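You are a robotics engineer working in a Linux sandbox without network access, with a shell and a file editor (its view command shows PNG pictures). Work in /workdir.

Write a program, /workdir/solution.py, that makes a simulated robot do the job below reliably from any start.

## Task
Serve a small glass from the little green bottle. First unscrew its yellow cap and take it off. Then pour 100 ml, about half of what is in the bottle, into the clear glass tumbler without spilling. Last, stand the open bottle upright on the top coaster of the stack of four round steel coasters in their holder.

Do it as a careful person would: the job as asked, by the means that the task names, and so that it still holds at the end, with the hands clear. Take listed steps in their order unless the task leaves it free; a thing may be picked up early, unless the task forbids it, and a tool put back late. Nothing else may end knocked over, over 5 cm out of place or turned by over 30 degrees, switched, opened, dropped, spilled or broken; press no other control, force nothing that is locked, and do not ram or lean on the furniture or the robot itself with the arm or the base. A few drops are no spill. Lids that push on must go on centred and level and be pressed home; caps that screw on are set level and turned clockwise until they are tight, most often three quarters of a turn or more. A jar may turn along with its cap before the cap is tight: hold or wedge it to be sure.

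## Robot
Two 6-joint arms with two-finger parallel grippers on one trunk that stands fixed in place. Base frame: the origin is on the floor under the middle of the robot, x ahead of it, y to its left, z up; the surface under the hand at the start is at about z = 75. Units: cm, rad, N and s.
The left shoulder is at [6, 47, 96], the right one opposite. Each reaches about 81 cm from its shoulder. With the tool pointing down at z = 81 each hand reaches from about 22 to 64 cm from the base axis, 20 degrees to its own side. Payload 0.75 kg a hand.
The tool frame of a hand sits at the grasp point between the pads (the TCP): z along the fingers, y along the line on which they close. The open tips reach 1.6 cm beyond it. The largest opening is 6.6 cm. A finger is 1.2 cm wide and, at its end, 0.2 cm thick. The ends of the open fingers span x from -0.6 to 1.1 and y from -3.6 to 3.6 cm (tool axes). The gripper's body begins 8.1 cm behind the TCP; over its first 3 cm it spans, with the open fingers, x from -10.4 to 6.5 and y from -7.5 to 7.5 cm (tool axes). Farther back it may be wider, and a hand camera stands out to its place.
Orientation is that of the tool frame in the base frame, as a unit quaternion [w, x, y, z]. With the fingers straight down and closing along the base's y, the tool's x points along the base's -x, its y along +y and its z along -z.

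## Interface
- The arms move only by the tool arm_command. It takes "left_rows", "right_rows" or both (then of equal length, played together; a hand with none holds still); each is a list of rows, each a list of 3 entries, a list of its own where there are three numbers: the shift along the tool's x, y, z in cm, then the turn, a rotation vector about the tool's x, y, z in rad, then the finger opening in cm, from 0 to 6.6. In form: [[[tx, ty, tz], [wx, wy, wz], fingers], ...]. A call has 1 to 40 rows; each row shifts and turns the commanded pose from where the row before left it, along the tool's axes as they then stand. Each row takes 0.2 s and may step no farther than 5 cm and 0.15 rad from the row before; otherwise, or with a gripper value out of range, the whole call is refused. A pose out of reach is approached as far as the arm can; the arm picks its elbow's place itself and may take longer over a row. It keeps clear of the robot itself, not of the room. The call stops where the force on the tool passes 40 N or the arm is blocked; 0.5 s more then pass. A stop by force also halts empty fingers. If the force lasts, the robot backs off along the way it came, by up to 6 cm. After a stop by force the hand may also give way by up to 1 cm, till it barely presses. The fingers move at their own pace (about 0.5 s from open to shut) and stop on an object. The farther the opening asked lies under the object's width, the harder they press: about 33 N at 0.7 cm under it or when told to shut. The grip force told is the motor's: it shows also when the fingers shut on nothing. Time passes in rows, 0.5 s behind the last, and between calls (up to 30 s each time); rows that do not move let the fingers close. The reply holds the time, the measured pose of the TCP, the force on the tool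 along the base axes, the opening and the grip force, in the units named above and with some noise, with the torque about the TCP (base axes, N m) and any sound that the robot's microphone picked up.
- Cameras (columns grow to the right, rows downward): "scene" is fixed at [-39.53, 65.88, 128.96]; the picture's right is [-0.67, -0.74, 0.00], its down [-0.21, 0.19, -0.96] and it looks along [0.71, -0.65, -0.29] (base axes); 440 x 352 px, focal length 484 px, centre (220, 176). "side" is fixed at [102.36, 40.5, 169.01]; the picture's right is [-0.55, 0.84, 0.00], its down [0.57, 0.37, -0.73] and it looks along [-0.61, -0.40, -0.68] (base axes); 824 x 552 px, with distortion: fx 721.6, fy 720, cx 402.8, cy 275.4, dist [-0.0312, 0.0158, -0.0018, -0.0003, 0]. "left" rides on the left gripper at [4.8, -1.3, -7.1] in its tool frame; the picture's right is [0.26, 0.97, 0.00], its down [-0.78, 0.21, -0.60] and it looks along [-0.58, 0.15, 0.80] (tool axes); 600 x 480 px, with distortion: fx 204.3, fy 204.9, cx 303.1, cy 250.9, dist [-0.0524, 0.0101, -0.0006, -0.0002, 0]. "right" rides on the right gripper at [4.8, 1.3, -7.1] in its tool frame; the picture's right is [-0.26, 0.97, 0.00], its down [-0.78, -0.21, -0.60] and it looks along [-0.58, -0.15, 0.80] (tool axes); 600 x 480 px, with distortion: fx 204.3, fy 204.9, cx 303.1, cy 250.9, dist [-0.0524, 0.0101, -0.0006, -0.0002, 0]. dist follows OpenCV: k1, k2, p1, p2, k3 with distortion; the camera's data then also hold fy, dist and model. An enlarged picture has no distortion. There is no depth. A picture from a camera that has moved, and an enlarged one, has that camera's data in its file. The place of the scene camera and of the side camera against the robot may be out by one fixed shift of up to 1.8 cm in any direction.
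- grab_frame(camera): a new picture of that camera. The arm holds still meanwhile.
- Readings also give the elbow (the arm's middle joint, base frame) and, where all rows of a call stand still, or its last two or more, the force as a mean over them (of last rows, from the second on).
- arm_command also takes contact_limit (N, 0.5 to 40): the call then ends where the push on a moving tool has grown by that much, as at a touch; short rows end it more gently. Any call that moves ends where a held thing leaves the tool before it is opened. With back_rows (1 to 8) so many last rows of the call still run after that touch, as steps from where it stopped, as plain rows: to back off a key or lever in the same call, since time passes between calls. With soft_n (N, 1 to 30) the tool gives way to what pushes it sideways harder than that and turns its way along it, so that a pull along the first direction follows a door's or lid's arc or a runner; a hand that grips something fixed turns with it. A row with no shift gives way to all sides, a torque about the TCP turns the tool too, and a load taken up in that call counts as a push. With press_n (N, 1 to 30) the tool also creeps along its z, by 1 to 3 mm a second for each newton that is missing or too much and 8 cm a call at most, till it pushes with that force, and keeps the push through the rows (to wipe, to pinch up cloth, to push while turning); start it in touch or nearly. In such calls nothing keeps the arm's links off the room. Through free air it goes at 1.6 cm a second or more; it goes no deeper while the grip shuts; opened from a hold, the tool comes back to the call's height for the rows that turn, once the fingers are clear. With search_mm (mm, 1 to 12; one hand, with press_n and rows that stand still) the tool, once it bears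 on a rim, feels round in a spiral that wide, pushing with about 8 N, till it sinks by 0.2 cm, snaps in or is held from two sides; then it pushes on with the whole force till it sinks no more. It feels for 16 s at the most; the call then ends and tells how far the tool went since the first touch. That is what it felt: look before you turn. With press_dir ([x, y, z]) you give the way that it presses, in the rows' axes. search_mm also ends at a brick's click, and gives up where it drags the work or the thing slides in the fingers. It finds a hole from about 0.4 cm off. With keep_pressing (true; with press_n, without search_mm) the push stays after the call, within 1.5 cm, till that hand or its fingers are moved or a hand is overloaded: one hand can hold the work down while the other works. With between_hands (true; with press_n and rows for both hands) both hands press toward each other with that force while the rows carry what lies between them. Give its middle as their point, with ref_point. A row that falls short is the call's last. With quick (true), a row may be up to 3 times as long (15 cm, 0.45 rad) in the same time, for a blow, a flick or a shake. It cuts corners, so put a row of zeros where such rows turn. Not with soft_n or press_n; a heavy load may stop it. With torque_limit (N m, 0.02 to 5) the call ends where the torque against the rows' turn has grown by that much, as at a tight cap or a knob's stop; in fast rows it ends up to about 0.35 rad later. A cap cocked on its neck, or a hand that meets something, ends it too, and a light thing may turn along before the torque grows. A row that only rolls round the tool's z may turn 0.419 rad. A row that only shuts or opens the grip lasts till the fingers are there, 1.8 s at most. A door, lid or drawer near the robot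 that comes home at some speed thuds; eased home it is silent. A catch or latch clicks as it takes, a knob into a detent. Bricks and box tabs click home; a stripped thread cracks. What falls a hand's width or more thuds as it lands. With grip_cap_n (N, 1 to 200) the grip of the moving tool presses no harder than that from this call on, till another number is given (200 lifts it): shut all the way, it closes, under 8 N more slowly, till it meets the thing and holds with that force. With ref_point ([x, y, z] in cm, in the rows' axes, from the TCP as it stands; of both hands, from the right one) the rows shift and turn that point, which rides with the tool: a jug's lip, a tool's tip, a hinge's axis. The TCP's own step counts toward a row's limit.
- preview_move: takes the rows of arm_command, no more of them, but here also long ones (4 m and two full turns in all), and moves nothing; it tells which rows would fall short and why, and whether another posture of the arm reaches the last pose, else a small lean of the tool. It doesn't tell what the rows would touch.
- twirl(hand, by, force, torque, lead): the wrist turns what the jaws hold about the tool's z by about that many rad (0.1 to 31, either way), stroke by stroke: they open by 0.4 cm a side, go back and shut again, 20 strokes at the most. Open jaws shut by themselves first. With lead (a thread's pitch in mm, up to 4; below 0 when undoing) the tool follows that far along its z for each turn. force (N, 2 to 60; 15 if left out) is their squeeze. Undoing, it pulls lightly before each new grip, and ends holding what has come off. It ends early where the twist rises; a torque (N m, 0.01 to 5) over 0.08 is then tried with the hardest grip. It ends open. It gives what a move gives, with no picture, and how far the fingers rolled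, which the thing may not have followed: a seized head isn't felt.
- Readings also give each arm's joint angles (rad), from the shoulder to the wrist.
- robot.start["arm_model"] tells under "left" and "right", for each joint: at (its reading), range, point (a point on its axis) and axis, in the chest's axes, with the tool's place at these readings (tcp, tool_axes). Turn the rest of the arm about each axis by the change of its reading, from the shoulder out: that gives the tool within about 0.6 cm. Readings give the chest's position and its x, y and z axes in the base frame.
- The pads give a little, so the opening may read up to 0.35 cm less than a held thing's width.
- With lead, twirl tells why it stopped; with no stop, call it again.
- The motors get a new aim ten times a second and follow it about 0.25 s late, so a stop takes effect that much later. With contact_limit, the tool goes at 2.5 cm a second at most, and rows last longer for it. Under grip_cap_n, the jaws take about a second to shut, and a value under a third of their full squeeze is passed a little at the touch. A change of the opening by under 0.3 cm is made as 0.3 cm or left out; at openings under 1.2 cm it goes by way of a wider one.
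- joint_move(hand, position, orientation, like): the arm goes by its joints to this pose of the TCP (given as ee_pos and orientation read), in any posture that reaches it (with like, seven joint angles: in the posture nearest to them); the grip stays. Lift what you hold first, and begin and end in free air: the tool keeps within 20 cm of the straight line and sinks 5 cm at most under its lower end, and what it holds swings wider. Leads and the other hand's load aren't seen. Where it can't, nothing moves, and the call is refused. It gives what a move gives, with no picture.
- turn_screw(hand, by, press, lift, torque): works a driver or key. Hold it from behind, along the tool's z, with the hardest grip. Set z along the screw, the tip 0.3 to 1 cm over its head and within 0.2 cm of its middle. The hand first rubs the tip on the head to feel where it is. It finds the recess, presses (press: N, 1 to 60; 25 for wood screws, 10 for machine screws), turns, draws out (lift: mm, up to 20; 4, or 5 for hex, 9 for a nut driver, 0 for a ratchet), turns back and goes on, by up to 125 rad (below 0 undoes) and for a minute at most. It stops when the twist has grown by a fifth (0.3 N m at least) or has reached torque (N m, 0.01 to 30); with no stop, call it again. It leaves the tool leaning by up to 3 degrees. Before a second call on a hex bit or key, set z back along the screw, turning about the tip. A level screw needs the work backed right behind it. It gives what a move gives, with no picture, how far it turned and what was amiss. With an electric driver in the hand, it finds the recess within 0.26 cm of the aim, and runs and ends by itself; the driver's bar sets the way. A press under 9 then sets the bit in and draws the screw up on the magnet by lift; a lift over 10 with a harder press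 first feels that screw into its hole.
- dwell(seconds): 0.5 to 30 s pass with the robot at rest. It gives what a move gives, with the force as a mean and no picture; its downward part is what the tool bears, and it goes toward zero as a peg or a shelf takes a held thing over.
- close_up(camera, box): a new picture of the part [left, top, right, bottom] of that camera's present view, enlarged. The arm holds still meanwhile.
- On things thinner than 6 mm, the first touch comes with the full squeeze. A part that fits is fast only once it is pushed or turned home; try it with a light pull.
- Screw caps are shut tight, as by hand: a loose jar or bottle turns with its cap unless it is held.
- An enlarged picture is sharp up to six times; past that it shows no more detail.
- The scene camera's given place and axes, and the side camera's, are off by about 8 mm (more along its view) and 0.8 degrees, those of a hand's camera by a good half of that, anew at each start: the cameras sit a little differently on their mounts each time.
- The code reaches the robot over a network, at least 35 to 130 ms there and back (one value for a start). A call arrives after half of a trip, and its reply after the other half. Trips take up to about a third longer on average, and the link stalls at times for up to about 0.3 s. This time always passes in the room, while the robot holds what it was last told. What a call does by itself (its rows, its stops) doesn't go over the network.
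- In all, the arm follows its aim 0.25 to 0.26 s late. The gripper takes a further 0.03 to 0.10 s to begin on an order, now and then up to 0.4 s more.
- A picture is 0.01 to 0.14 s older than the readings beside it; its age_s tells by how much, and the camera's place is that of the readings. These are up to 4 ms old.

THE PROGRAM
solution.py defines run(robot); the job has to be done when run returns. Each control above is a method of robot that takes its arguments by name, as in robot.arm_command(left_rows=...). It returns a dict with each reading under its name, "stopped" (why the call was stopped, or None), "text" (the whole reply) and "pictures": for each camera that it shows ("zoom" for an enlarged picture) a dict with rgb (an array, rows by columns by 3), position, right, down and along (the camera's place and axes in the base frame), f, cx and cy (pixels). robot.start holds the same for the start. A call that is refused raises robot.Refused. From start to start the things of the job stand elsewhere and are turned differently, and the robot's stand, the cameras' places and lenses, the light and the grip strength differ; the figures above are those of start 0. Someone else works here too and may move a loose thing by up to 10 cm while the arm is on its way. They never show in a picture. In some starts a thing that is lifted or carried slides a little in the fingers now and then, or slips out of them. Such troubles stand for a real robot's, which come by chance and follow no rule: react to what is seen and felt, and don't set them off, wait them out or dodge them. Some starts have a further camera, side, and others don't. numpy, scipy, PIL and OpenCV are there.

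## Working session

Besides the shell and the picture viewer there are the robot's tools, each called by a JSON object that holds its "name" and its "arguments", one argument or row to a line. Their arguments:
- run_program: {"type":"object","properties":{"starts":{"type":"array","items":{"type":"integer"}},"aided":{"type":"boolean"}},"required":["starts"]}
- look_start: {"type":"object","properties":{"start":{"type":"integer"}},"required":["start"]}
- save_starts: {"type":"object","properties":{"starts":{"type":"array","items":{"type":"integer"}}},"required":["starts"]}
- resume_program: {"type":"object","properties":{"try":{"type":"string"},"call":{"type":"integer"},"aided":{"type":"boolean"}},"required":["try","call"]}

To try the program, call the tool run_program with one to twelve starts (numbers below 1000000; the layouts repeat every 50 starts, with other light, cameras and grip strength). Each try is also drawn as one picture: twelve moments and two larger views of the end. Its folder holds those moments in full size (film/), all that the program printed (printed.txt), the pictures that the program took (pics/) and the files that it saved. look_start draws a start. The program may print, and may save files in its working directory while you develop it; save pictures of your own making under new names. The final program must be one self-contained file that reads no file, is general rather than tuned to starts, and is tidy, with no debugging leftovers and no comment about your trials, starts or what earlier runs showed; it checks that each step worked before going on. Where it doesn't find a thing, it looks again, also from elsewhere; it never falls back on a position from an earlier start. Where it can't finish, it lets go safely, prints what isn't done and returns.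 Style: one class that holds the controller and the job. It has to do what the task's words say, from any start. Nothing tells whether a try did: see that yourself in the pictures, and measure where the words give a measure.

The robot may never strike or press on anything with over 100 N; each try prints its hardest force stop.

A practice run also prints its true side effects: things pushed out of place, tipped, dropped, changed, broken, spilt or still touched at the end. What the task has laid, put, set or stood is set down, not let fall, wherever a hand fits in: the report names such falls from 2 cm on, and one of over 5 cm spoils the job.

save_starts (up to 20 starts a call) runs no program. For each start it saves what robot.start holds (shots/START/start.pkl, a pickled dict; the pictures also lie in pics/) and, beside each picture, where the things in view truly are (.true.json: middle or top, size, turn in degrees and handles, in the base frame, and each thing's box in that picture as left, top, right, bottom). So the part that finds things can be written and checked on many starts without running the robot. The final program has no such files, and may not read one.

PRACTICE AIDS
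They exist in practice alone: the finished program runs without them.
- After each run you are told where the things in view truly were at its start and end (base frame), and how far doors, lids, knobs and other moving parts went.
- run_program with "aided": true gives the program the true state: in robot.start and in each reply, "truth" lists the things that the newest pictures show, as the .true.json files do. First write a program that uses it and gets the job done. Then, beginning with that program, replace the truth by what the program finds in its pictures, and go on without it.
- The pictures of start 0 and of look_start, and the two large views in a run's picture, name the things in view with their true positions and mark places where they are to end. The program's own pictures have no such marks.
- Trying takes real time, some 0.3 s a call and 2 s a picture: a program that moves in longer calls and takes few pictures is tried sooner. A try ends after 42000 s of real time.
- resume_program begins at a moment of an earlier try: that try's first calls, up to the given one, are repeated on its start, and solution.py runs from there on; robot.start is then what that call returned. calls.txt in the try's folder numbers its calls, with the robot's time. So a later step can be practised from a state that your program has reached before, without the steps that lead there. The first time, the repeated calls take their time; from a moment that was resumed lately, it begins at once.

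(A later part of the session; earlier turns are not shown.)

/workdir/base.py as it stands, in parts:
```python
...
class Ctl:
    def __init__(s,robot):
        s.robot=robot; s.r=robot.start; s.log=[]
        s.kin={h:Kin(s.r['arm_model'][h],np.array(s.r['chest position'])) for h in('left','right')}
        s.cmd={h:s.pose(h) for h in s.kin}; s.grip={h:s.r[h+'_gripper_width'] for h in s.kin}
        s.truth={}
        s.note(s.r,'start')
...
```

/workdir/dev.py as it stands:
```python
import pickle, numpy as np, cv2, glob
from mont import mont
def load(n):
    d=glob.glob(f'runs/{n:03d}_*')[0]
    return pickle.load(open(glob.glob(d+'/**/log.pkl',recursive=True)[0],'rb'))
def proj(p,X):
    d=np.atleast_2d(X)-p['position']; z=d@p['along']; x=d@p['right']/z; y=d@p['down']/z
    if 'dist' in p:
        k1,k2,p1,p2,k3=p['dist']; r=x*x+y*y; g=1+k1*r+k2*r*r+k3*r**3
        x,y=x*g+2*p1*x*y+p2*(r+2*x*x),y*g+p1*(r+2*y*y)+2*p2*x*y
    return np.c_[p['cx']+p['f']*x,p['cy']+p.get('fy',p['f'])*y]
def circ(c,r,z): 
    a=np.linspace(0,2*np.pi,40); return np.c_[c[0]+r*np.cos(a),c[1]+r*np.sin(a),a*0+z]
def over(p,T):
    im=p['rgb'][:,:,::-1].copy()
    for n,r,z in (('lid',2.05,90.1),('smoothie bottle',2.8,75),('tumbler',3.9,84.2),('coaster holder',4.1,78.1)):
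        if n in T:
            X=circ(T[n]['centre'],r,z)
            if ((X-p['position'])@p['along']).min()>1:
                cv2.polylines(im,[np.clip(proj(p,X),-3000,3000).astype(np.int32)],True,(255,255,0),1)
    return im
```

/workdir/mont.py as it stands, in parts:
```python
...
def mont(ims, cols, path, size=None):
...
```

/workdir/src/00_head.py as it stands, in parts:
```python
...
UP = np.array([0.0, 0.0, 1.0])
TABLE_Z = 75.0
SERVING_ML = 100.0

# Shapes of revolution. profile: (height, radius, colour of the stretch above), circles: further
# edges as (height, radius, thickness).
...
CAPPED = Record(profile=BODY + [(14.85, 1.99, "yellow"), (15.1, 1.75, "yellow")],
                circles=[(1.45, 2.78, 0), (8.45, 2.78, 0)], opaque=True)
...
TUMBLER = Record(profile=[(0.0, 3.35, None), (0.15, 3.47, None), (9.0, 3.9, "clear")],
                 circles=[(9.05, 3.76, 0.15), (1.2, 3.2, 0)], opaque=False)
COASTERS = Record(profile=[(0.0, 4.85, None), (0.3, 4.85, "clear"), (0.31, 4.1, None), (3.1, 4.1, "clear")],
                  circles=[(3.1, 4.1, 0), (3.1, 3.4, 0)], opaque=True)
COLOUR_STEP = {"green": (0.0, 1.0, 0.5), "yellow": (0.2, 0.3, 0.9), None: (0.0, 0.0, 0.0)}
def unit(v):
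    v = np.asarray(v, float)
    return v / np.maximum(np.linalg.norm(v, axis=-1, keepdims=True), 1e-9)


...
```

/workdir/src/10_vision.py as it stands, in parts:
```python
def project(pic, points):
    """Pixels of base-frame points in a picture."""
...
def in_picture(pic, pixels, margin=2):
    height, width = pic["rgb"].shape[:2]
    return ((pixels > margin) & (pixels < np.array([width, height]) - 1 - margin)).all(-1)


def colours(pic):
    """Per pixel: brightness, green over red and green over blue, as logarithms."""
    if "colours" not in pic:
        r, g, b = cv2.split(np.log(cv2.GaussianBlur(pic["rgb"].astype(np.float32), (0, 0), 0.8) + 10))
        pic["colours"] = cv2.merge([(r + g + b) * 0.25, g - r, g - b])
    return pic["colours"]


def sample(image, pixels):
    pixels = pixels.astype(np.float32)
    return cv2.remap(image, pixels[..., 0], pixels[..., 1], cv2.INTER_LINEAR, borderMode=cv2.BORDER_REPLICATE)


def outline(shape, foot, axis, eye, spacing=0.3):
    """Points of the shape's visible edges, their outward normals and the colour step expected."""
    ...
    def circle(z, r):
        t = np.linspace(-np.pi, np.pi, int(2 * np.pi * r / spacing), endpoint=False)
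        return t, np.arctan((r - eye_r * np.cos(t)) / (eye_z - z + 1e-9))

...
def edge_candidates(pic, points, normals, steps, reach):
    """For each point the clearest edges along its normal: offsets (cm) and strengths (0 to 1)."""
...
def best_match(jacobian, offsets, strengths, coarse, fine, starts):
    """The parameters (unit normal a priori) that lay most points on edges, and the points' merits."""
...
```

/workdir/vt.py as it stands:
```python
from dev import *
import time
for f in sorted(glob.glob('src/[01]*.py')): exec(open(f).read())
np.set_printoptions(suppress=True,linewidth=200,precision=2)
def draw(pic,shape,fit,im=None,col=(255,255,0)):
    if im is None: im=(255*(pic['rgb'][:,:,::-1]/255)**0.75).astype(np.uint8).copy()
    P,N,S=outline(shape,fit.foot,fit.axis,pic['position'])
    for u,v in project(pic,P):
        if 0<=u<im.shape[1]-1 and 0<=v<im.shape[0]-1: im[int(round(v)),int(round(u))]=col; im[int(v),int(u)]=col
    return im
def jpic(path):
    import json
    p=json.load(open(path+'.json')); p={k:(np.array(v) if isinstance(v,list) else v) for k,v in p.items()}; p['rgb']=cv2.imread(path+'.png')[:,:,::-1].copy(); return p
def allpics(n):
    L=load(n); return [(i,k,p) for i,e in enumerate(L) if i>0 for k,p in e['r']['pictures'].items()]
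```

View /workdir/v/h8.png

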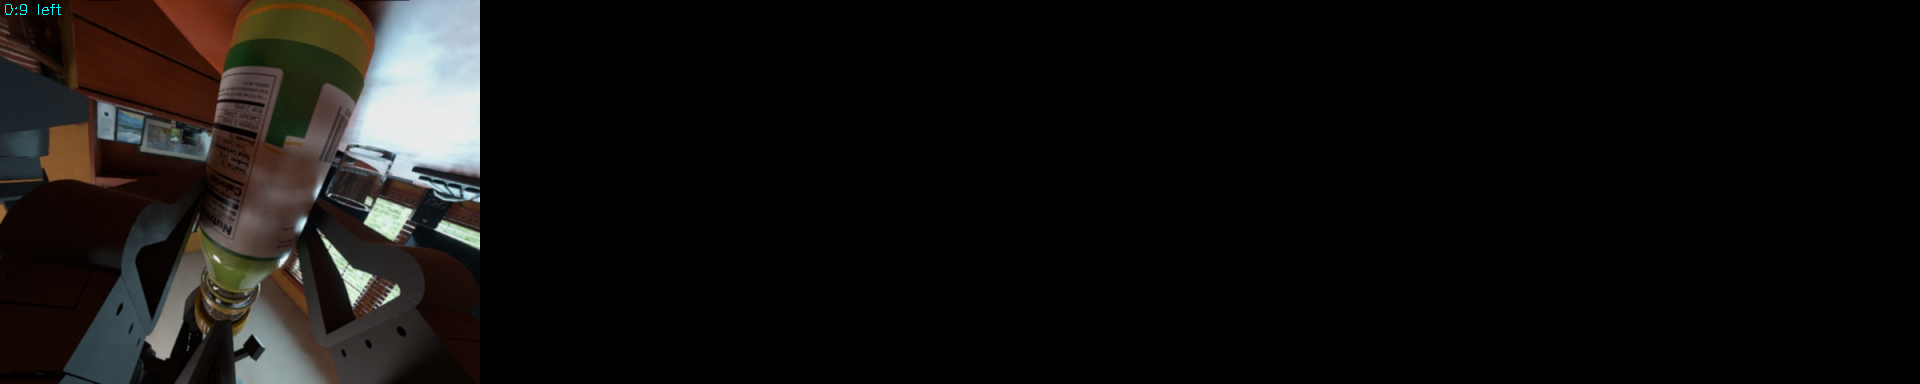

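View /workdir/v/h9.png

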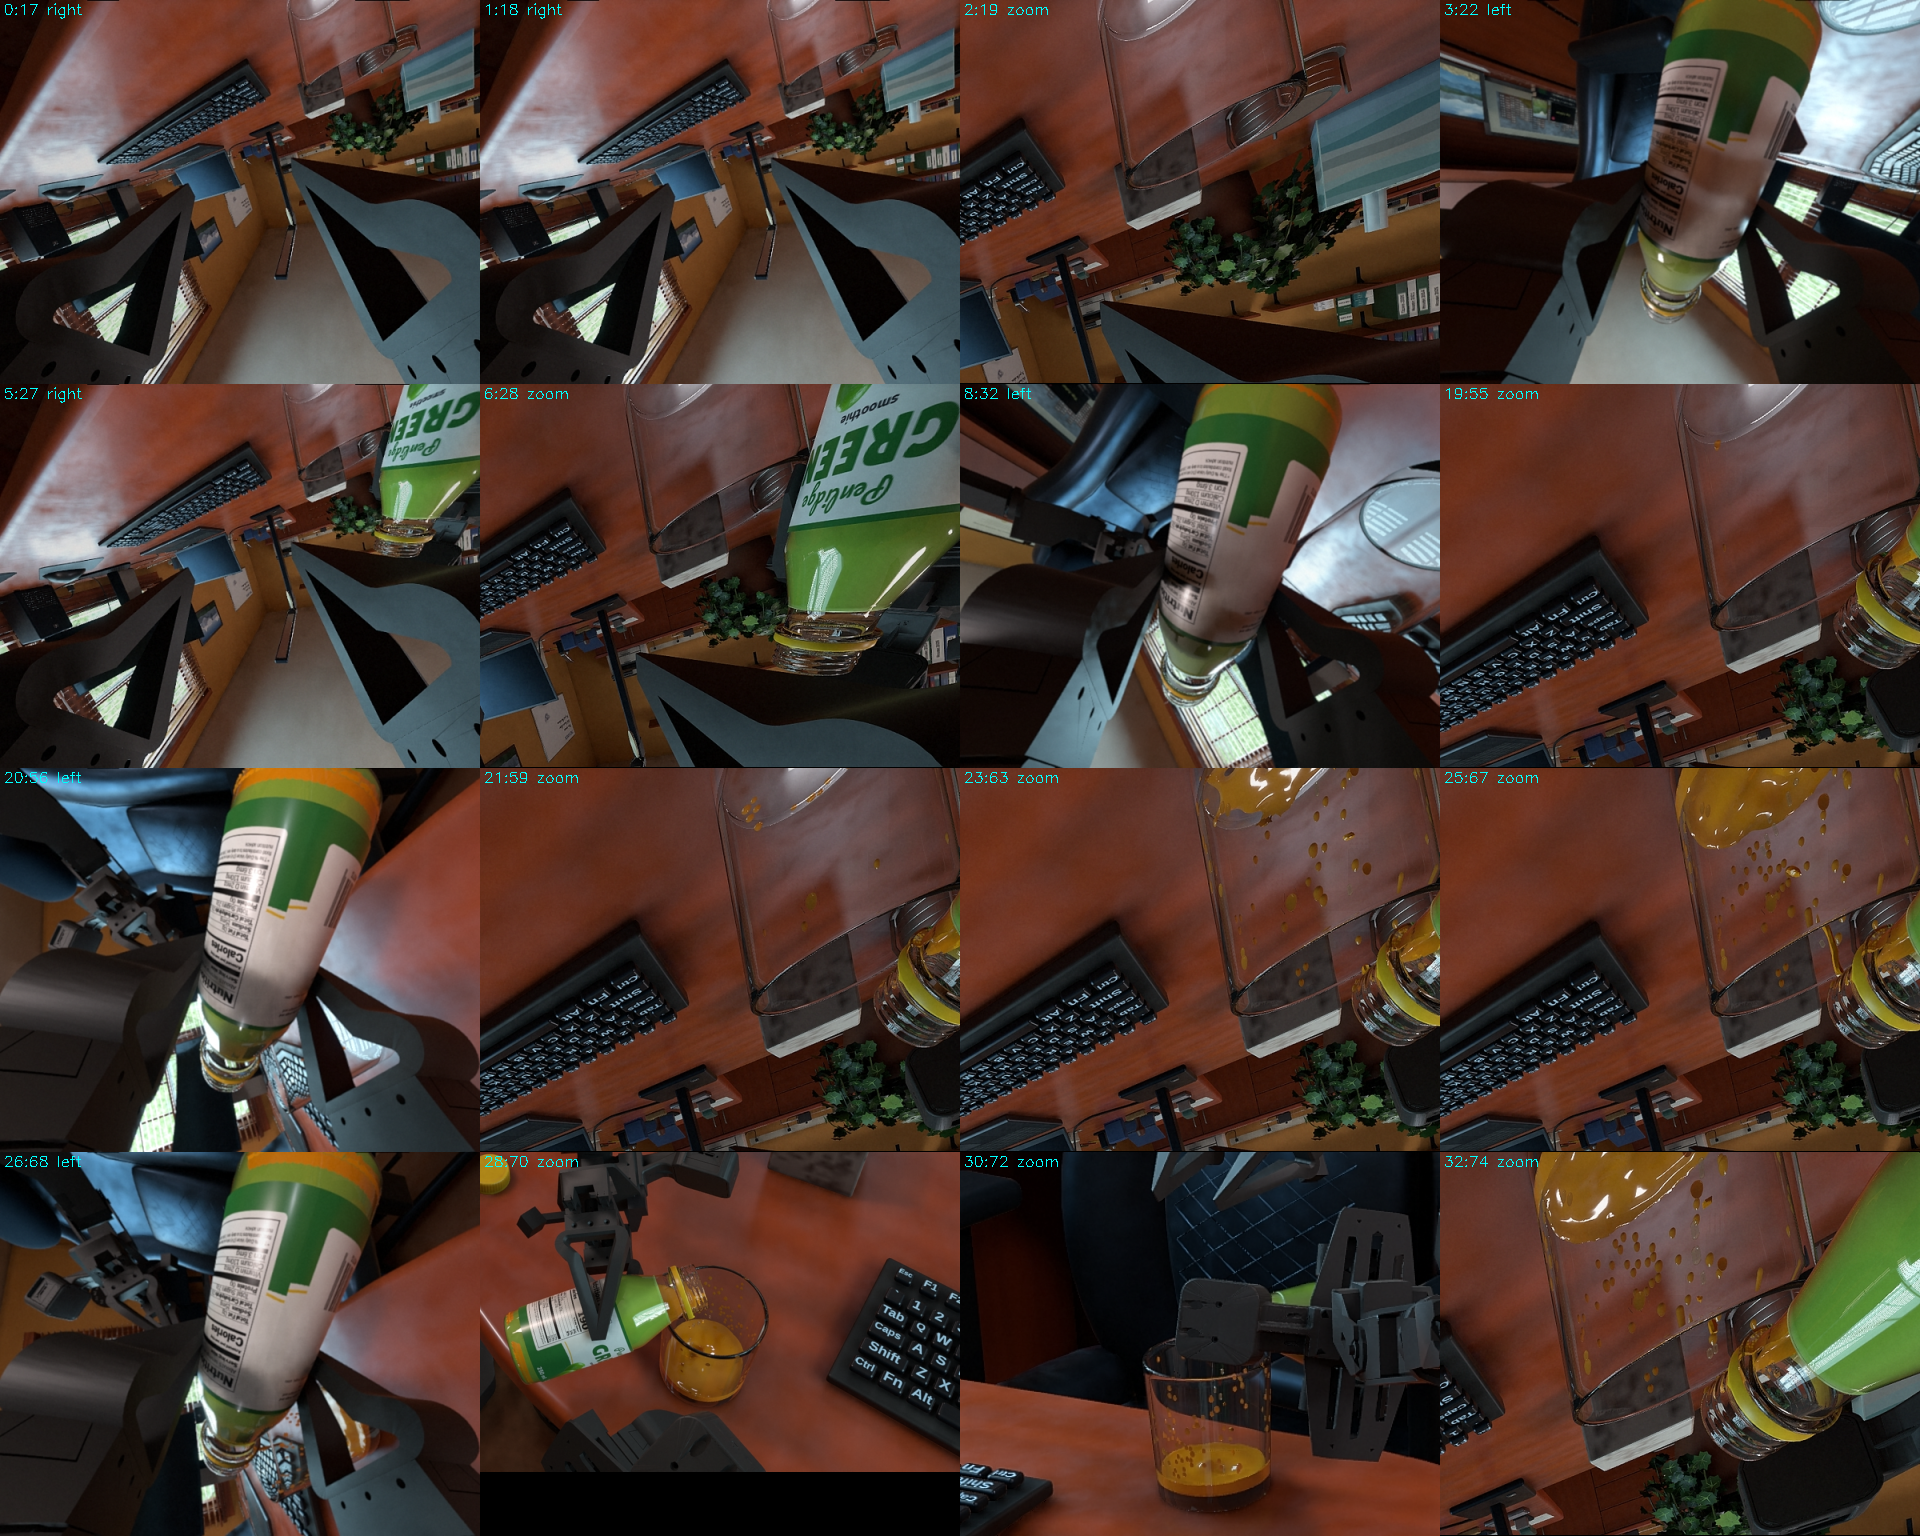

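```bash
cd /workdir && cat > t_f.py <<'E'
from vt import *
def tool(s,h):
    w,x,y,z=s[h+'_orientation']; return np.array(s[h+'_ee_pos']),Rotation.from_quat([x,y,z,w]).as_matrix()
ims=[]
for n,h in ((0,'left'),(1,'left'),(2,'right'),(3,'right')):
    s=pickle.load(open(f'shots/{n}/start.pkl','rb')); p=s['pictures'][h]; P,R=tool(s,h)
    p={k:(np.array(v) if isinstance(v,list) else v) for k,v in p.items()}
    print(R.T@(p['position']-P), [k for k in p])
    im=(255*(p['rgb'][:,:,::-1]/255)**0.6).astype(np.uint8); im=cv2.resize(im,None,fx=2,fy=2,interpolation=cv2.INTER_CUBIC)
    for sy in(-1,1):
        for sx in(-1,1):
            for t in np.arange(0,6,0.5):
                u,v=project(p,P+R@[sx*(0.6+0.27*t),sy*3.3,1.6-t]); cv2.circle(im,(int(2*u+1),int(2*v+1)),2,(255,255,0) if sx>0 else (0,255,255),-1)
    ims.append(im[280:900,150:1100])
mont(ims,2,'v/h.png')
E
python3 t_f.py
```

```text
[ 4.78 -1.32 -7.03] ['position', 'right', 'down', 'along', 'f', 'cx', 'cy', 'fy', 'dist', 'model', 'age_s', 'rgb']
[ 4.81 -1.31 -7.05] ['position', 'right', 'down', 'along', 'f', 'cx', 'cy', 'fy', 'dist', 'model', 'age_s', 'rgb']
[ 4.72  1.29 -7.05] ['position', 'right', 'down', 'along', 'f', 'cx', 'cy', 'fy', 'dist', 'model', 'age_s', 'rgb']
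[ 4.81  1.17 -7.08] ['position', 'right', 'down', 'along', 'f', 'cx', 'cy', 'fy', 'dist', 'model', 'age_s', 'rgb']
```

View /workdir/v/h.png

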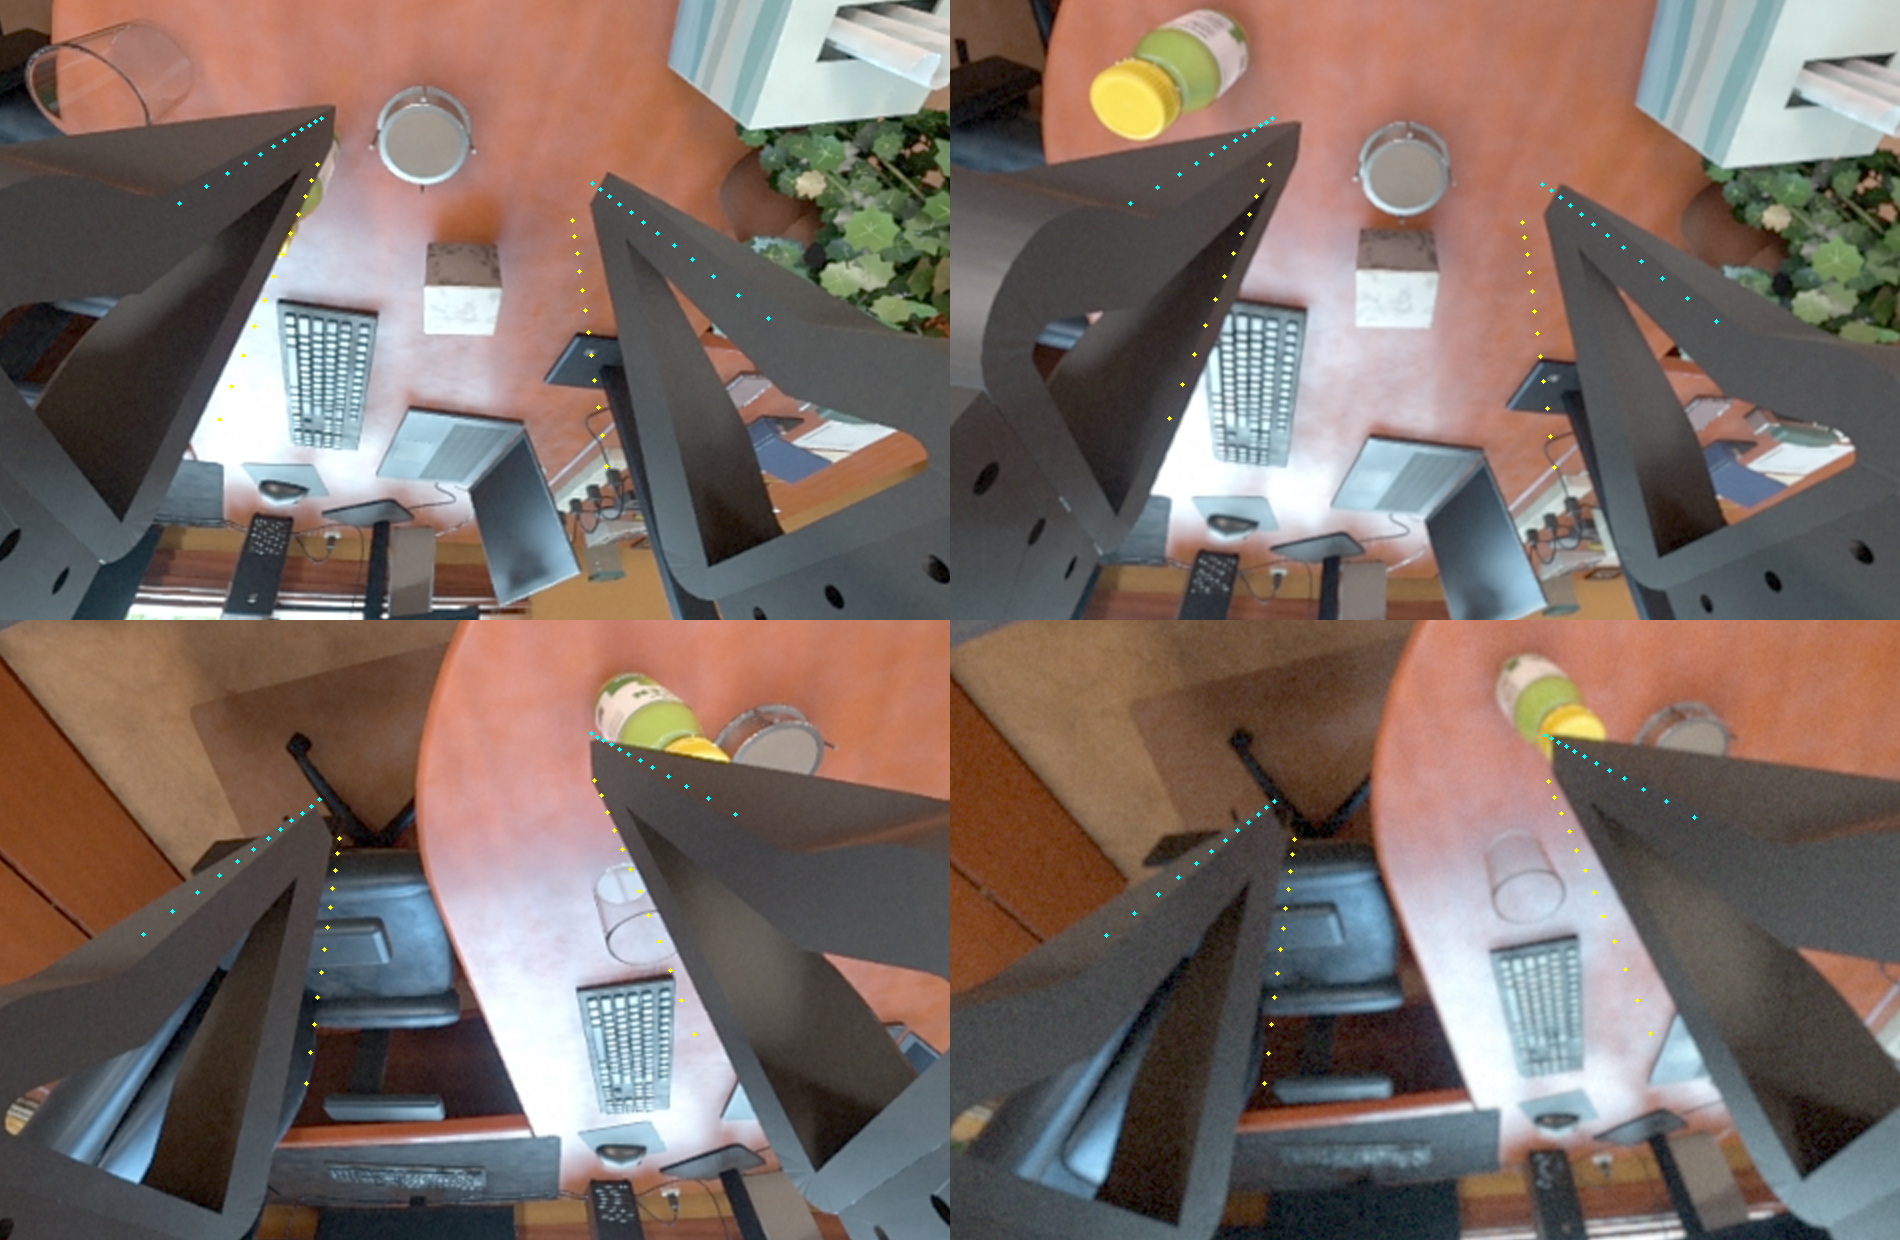

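```bash
cd /workdir && cat > t_f.py <<'E'
from vt import *
from scipy.optimize import least_squares
def tool(s,h):
    w,x,y,z=s[h+'_orientation']; return np.array(s[h+'_ee_pos']),Rotation.from_quat([x,y,z,w]).as_matrix()
D=[]
for n in range(30):
  s=pickle.load(open(f'shots/{n}/start.pkl','rb'))
  for h in('left','right'):
    p={k:(np.array(v) if isinstance(v,list) else v) for k,v in s['pictures'][h].items()}
    D.append((p,*tool(s,h),s[h+'_gripper_width']))
def edges(m,w):
    a1,s1,z1,a2,b,s2,s3=m
    P=[];T=[]
    for sy in(-1,1):
        for A,B,n in (((-a1,w/2,z1),(-a1-4.5*s1,w/2,z1-4.5),24),((-a1+.15,w/2,z1),(a2-.15,w/2,z1),8),((a2,w/2+b,z1),(a2+3*s2,w/2+b+3*s3,z1-3),20)):
            A=np.array(A)*[1,sy,1];B=np.array(B)*[1,sy,1]
            P.append(np.linspace(A,B,n+1)[1:]); T.append(np.tile(unit(B-A),(n,1)))
    return np.vstack(P),np.vstack(T)
def fit(d,m,shift=np.zeros(3),sched=((0.4,80),(0.1,1))):
    p,P,R,w=d; X,T=edges(m,w); X=P+X@R.T; T=T@R.T
    for slack,starts in sched:
        q=dict(p,position=p['position']+R@shift); q['colours']=colours(p)
        N=unit(np.cross(T,X-q['position']))
        off,st,pc=edge_candidates(q,X,N,np.zeros_like(X),3*slack)
        Jm=-slack*N@R
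        x,merit=best_match(Jm,off,st,0.4*slack if slack>0.2 else 0.05,0.04,starts)
        shift=shift+slack*x
    miss=off-(Jm@x)[:,None]; k=np.argmax(st*np.exp(-.5*(miss/0.08)**2),1)
    e=miss[np.arange(len(k)),k]
    return shift,merit,X+N*off[np.arange(len(k)),k][:,None]-R@(shift-slack*x),np.abs(e)<0.12
m=np.array([0.5,0.2,1.6,0.5,0.2,0.27,0.45])
S=[np.zeros(3)]*len(D)
for it in range(4):
    F=[fit(d,m) for d in D]; S=np.array([f[0] for f in F])
    print(m.round(3),'mean',S.mean(0),'L',S[::2].mean(0),'R',S[1::2].mean(0),'sd',S.std(0),'merit',np.mean([f[1].mean() for f in F]),min(f[1].mean() for f in F))
    rays=[unit((f[2]-d[0]['position'])@d[2]) for f,d in zip(F,D)]; C=[d[2].T@(d[0]['position']-d[1]) for d in D]
    def res(x):
        mm=x[:7]; SS=x[7:].reshape(-1,3); out=[]
        for d,f,r,c,s in zip(D,F,rays,C,SS):
            X,T=edges(mm,d[3]); N=unit(np.cross(T,X-c-s)); out.append(((r*N).sum(1)*np.linalg.norm(X-c-s,axis=1))*f[3]/0.04)
        return np.r_[np.concatenate(out),SS.ravel()/0.27,(mm-[0.55,0.25,1.6,0.55,0.2,0.27,0.45])/[.1,.1,.05,.1,.1,.1,.1]]
    r=least_squares(res,np.r_[m,S.ravel()],loss='soft_l1',max_nfev=8); m=r.x[:7]
print(m)
print(np.c_[S,[f[1].mean() for f in F]][:16])
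ims=[]
o=np.argsort([f[1].mean() for f in F])
for i in list(o[:4])+list(o[-2:]):
    p,P,R,w=D[i]; X,T=edges(m,w); q=dict(p,position=p['position']+R@S[i])
    im=(255*(p['rgb'][:,:,::-1]/255)**0.6).astype(np.uint8); im=cv2.resize(im,None,fx=2,fy=2,interpolation=cv2.INTER_CUBIC)
    for u,v in project(q,P+X@R.T): cv2.circle(im,(int(2*u+1),int(2*v+1)),1,(255,255,0),-1)
    ims.append(im[280:800,200:1000])
mont(ims,2,'v/h.png')
E
time python3 t_f.py
```

```text
[0.5  0.2  1.6  0.5  0.2  0.27 0.45] mean [-0.27  0.01  0.13] L [-0.35 -0.06  0.15] R [-0.19  0.07  0.11] sd [0.35 0.29 0.27] merit 0.5073940546753183 0.32522832000160523
[0.2  0.21 1.58 0.76 0.09 0.24 0.43] mean [-0.07 -0.    0.12] L [-0.16 -0.02  0.13] R [0.01 0.01 0.11] sd [0.34 0.3  0.32] merit 0.6463553408118851 0.3830381226579395
[ 0.15  0.21  1.56  0.86 -0.08  0.22  0.4 ] mean [-0.05 -0.    0.09] L [-0.13 -0.    0.09] R [ 0.03 -0.01  0.08] sd [0.34 0.3  0.33] merit 0.7056647138611278 0.39106622312812406
[ 0.14  0.21  1.55  0.9  -0.17  0.22  0.4 ] mean [-0.05 -0.    0.08] L [-0.13  0.    0.09] R [ 0.03 -0.01  0.07] sd [0.33 0.29 0.33] merit 0.7007625747461687 0.3938530947519482
[ 0.14  0.2   1.54  0.91 -0.2   0.22  0.4 ]
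[[-0.12 -0.23 -0.06  0.73]
 [-0.45 -0.41  0.09  0.55]
 [ 0.2  -0.56 -0.21  0.76]
 [-0.11  0.1   0.33  0.74]
 [ 0.1  -0.63 -0.06  0.73]
 [ 0.26  0.05  0.15  0.71]
 [ 0.08  0.34 -0.23  0.73]
 [ 0.06 -0.09  0.37  0.67]
 [ 0.19 -0.22 -0.28  0.74]
 [ 0.71  0.    0.15  0.61]
 [-0.09 -0.25 -0.19  0.72]
 [ 0.04 -0.13 -0.06  0.75]
 [ 0.11 -0.17 -0.57  0.74]
 [ 0.01 -0.    0.03  0.66]
 [-0.55  0.55 -0.16  0.61]
 [-0.32  0.3  -0.09  0.69]]
real	0m56.395s
user	0m59.376s
sys	0m0.738s
```

View /workdir/v/h.png

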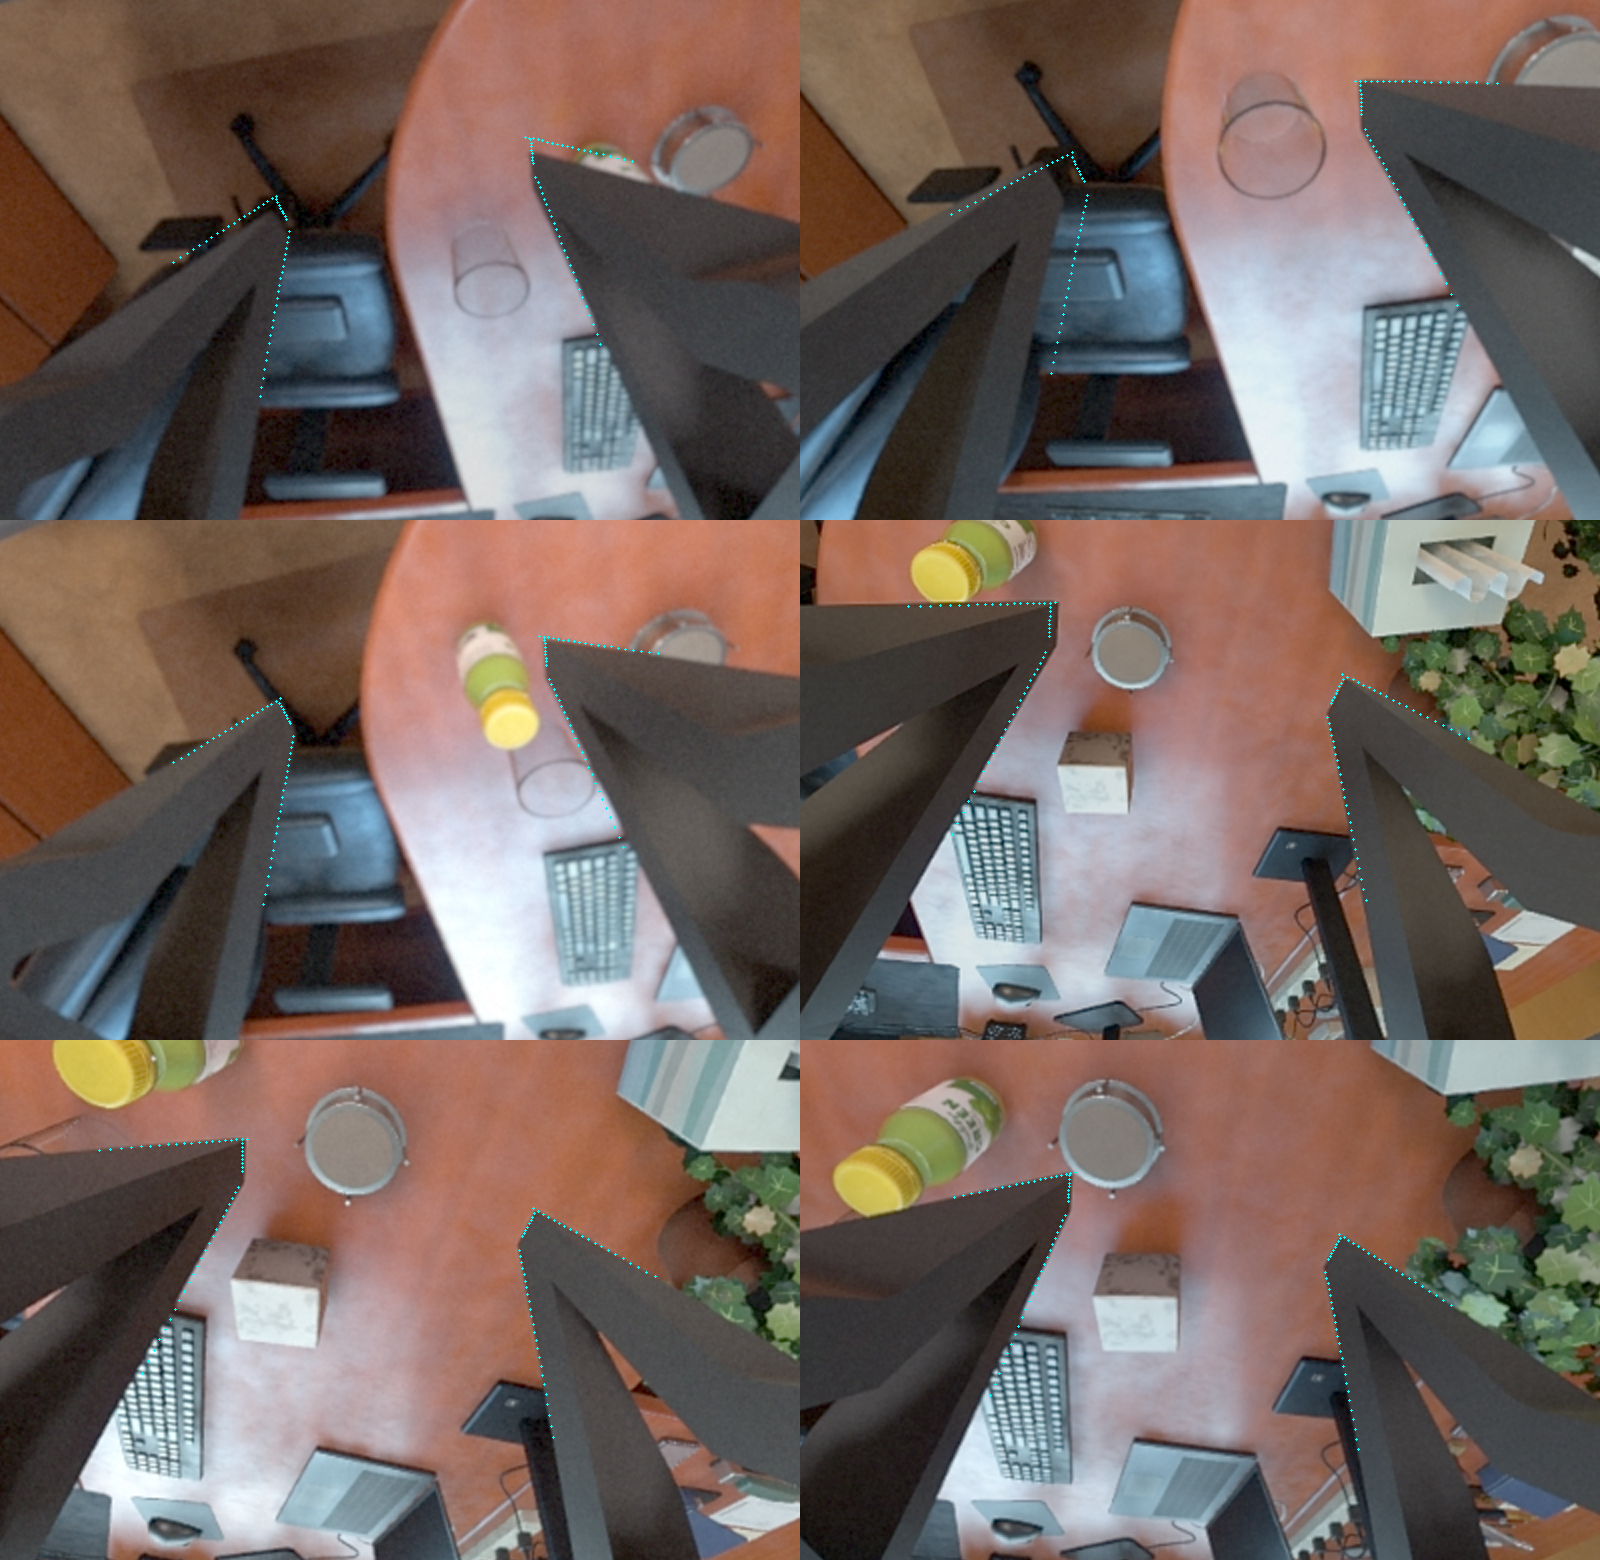

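```bash
cd /workdir && python3 - <<'E'
import re
s=open('t_f.py').read()
s=s.replace("""    a1,s1,z1,a2,b,s2,s3=m
""","""    V=np.array([[m[0],0,-3],[m[1],0,m[2]],[m[3],m[4],m[2]],[m[5],m[6],-1.4]])+[0,w/2,0]
""").replace("for A,B,n in (((-a1,w/2,z1),(-a1-4.5*s1,w/2,z1-4.5),24),((-a1+.15,w/2,z1),(a2-.15,w/2,z1),8),((a2,w/2+b,z1),(a2+3*s2,w/2+b+3*s3,z1-3),20)):","for A,B,n in ((V[0],V[1],24),(V[1],V[2],8),(V[2],V[3],20)):").replace("np.linspace(A,B,n+1)[1:]","np.linspace(A,B,n+2)[1:-1]")
s=s.replace("m=np.array([0.5,0.2,1.6,0.5,0.2,0.27,0.45])","m=np.array([-1.05,-0.14,1.55,0.85,0,1.56,1.0])").replace("(mm-[0.55,0.25,1.6,0.55,0.2,0.27,0.45])/[.1,.1,.05,.1,.1,.1,.1]","(mm-[-1.05,-0.14,1.6,0.85,0,1.56,1.0])/[.3,.3,.05,.3,.1,.3,.3]").replace("*f[3]/0.04","*f[3]*(f[1].mean()>0.6)/0.04").replace("range(4):","range(3):")
open('t_f.py','w').write(s)
E
python3 t_f.py | head -5; python3 - <<'E'
import pickle,numpy as np,json
s=pickle.load(open('/workdir/shots/0/start.pkl','rb')); m=s['arm_model']['left']; print(m); print(s.keys())
print(json.load(open('/workdir/shots/0/pics/000_left.true.json')))
E
```

```text
[-1.05 -0.14  1.55  0.85  0.    1.56  1.  ] mean [-0.04 -0.    0.07] L [-0.12  0.    0.08] R [ 0.05 -0.01  0.05] sd [0.34 0.3  0.33] merit 0.7070603817150459 0.39245677411089896
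[-1.03 -0.12  1.58  0.97 -0.1   1.65  1.01] mean [0.02 0.   0.18] L [-0.07  0.01  0.21] R [ 0.1  -0.    0.15] sd [0.34 0.3  0.32] merit 0.7091788216484276 0.4147893519976037
[-1.03 -0.14  1.56  0.97 -0.12  1.64  1.02] mean [0.   0.   0.21] L [-0.08  0.01  0.23] R [ 0.08 -0.01  0.19] sd [0.34 0.3  0.32] merit 0.7081301817312726 0.4173509119794029
[-1.03 -0.14  1.56  0.98 -0.13  1.64  1.02]
[[-0.08 -0.21  0.11  0.74]
{'at': [0.89204, 0.2248, 0.0, 1.31842, 0.0007, 1.61076, 0.89134], 'range': [[-3.05433, 3.05433], [-1.81514, 1.22173], [0.0, 0.0], [0.03491, 3.10669], [-3.05433, 3.05433], [-1.8326, 2.19911], [-3.05433, 3.05433]], 'point': [[6.0, 47.0, -4.8], [6.0, 47.0, 0.0], [6.0, 47.0, 0.0], [13.84, 37.28, 27.92], [26.4, 21.72, 28.47], [32.67, 13.94, 28.74], [32.58, 14.03, 18.27]], 'axis': [[0.0, 0.0, -1.0], [0.7783, 0.6279, 0.0], [0.0, 0.0, 0.0], [0.7783, 0.6279, 0.0], [-0.6276, 0.778, -0.0275], [0.7783, 0.6278, -0.0007], [0.0084, -0.0093, 0.9999]], 'slides': [False, False, False, False, False, False, False], 'tcp': [32.51, 14.12, 8.77], 'tool_axes': [[-1.0, -0.0001, 0.0076], [0.0, 1.0, 0.0093], [-0.0076, 0.0093, -0.9999]]}
dict_keys(['stopped', 'text', 't', 'left_ee_pos', 'left_orientation', 'left_force', 'left_moment', 'left_gripper_width', 'left_grip_force', 'left_joint angles', 'left_elbow', 'right_ee_pos', 'right_orientation', 'right_force', 'right_moment', 'right_gripper_width', 'right_grip_force', 'right_joint angles', 'right_elbow', 'chest position', 'chest axes', 'pictures', 'arm_model'])
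{'time_s': 0.0, 'things': [{'name': 'smoothie bottle', 'centre': [49.3, 3.4, 82.4], 'size': [5.6, 5.6, 14.8], 'yaw': 49.0, 'tilt': 0, 'foot_top_z': [75.0, 89.8], 'box': [222, 205, 246, 258]}, {'name': 'tumbler', 'centre': [44.4, -10.3, 79.6], 'size': [8.0, 7.8, 9.2], 'yaw': 45.0, 'tilt': 0, 'foot_top_z': [75.0, 84.2], 'box': [87, 149, 175, 208]}, {'name': 'steel coaster', 'centre': [46.0, 14.0, 77.7], 'size': [8.2, 8.2, 0.7], 'yaw': -90.0, 'tilt': 0, 'foot_top_z': [77.4, 78.1], 'box': [264, 190, 308, 232]}, {'name': 'lid', 'centre': [49.3, 3.4, 89.4], 'size': [4.1, 4.1, 1.5], 'yaw': 49.0, 'tilt': 0, 'foot_top_z': [88.6, 90.1], 'box': [214, 254, 223, 269]}, {'name': 'paper tissue', 'centre': [27.3, 37.5, 87.3], 'corners': [[28.4, 34.6, 93.5], [26.4, 40.6, 93.5], [25.7, 39.8, 86.5], [27.7, 34.6, 93.5]], 'top_z': 93.5, 'own_corners': [[26.3, 39.9, 81.0], [28.1, 34.9, 81.0], [28.4, 34.6, 93.5], [26.4, 40.6, 93.5]], 'lies_open': 0.05, 'box': [486, 139, 600, 186]}, {'name': 'steel coaster', 'centre': [46.0, 14.0, 77.0], 'size': [8.2, 8.2, 0.7], 'yaw': -90.0, 'tilt': 0, 'foot_top_z': [76.7, 77.4], 'box': [267, 189, 308, 206]}, {'name': 'steel coaster', 'centre': [46.0, 14.0, 76.3], 'size': [8.2, 8.2, 0.7], 'yaw': -90.0, 'tilt': 0, 'foot_top_z': [76.0, 76.7], 'box': [267, 188, 308, 205]}, {'name': 'steel coaster', 'centre': [46.0, 14.0, 75.6], 'size': [8.2, 8.2, 0.7], 'yaw': -90.0, 'tilt': 0, 'foot_top_z': [75.3, 76.0], 'box': [267, 186, 308, 201]}, {'name': 'coaster holder', 'centre': [46.0, 14.0, 76.8], 'size': [9.7, 9.7, 3.6], 'yaw': -90.0, 'tilt': 0, 'foot_top_z': [75.0, 78.6], 'box': [260, 182, 313, 237]}, {'name': 'tissue box', 'centre': [27.2, 37.5, 81.4], 'size': [11.4, 11.4, 12.8], 'yaw': -70.0, 'tilt': 0, 'foot_top_z': [75.0, 87.8], 'box': [406, 81, 606, 206]}, {'name':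 'marble paperweight', 'centre': [63.5, 21.9, 78.6], 'size': [8.5, 8.5, 7.2], 'yaw': -80.0, 'tilt': 0, 'foot_top_z': [75.0, 82.2], 'box': [287, 261, 326, 307]}]}
```

```bash
cd /workdir && cat >> src/10_vision.py <<'E'
def likely_places(pic, shape, count=4):
    """The places on the table where the picture's edges run most like the shape's outline."""
    if "grain" not in pic:
        gx, gy = (cv2.Sobel(colours(pic), cv2.CV_32F, *order) / 4 for order in ((1, 0), (0, 1)))
        energy = (gx * gx + gy * gy).sum(2)
        grain = cv2.merge([(gx * gx - gy * gy).sum(2), (2 * gx * gy).sum(2)]) / (energy + 0.06 ** 2)[..., None]
        pic["grain"] = cv2.GaussianBlur(grain, (0, 0), pic["f"] / 160)
    cell, step = 6.0, 0.4
    within = np.arange(-cell / 2, cell / 2 - 0.01, step)
    shifts = np.array([(x, y, 0.0) for x in within for y in within])
    found = []
    for x in np.arange(*WORK_AREA[0], cell):
        for y in np.arange(*WORK_AREA[1], cell):
            foot = np.array([x + cell / 2, y + cell / 2, TABLE_Z])
            if not in_picture(pic, project(pic, foot + UP * shape.profile[-1][0] / 2), -15):
                continue
            points, normals, _ = outline(shape, foot, UP, pic["position"], 0.7)
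            tangents = np.cross(normals, unit(points - pic["position"]))
            run = project(pic, points + 0.05 * tangents) - project(pic, points)
            turn = 2 * np.arctan2(run[:, 0], -run[:, 1])
            pixels = project(pic, points + shifts[:, None])
            agreement = (sample(pic["grain"], pixels) * np.c_[np.cos(turn), np.sin(turn)]).sum(2)
            score = (agreement * in_picture(pic, pixels)).mean(1)
            found.append((score.max(), foot + shifts[score.argmax()]))
    places = []
    for score, foot in sorted(found, key=lambda entry: -entry[0]):
        if all(np.linalg.norm(foot - other) > 2.5 for _, other in places):
            places.append((score, foot))
    return places[:count]


E
python3 - <<'E'
s=open('/workdir/src/00_head.py').read()
s=s.replace('SERVING_ML = 100.0\n','SERVING_ML = 100.0\nWORK_AREA = ((20.0, 74.0), (-27.0, 33.0))\n')
s=s.replace('circles=[(9.05, 3.76, 0.15), (1.2, 3.2, 0)]','circles=[(9.05, 3.79, 0.1), (1.2, 3.2, 0)]')
s=s.replace('(0.0, 4.85, None), (0.3, 4.85, "clear")','(0.0, 4.6, None), (0.3, 4.6, "clear")').replace('(3.1, 3.4, 0)','(3.1, 3.5, 0)')
open('/workdir/src/00_head.py','w').write(s)
E
cat > t_d.py <<'E'
from vt import *
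import json
SH={'smoothie bottle':CAPPED,'tumbler':TUMBLER,'coaster holder':COASTERS}
for n in range(0,30):
  s=pickle.load(open(f'shots/{n}/start.pkl','rb'))
  for h in('left','right'):
    p={k:(np.array(v) if isinstance(v,list) else v) for k,v in s['pictures'][h].items()}
    T={t['name']:t for t in json.load(open(f'shots/{n}/pics/000_{h}.true.json'))['things']}
    out=f'{n:2d}{h[0]} '; t0=time.time()
    for k,sh in SH.items():
        C=likely_places(p,sh,5)
        if k not in T: out+=f'| {k[:4]} absent  {C[0][0]:.2f}               '; continue
        b=T[k]['box']; c=np.array([(b[0]+b[2])/2,(b[1]+b[3])/2]); sz=max(b[2]-b[0],b[3]-b[1])
        hit=[np.linalg.norm(project(p,f+UP*sh.profile[-1][0]/2)-c)<max(10,0.3*sz) for _,f in C]
        r=hit.index(True) if True in hit else -1
        out+=f'| {k[:4]} r{r:2d} {C[r][0]:.2f} nxt {max([s for (s,_),hh in zip(C,hit) if not hh]):.2f} {(C[r][1][:2]-T[k]["centre"][:2]).round(0)!s:11}'
    print(out,round(time.time()-t0,1))
E
python3 t_d.py
```

```text
 0l | smoo r-1 0.26 nxt 0.32 [ -6. -14.]| tumb r 0 0.44 nxt 0.42 [-1.  0.]  | coas r 0 0.70 nxt 0.40 [-2.  1.]   1.0Traceback (most recent call last):
  File "/workdir/t_d.py", line 13, in <module>
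    b=T[k]['box']; c=np.array([(b[0]+b[2])/2,(b[1]+b[3])/2]); sz=max(b[2]-b[0],b[3]-b[1])
      ~~~~^^^^^^^
KeyError: 'box'
```

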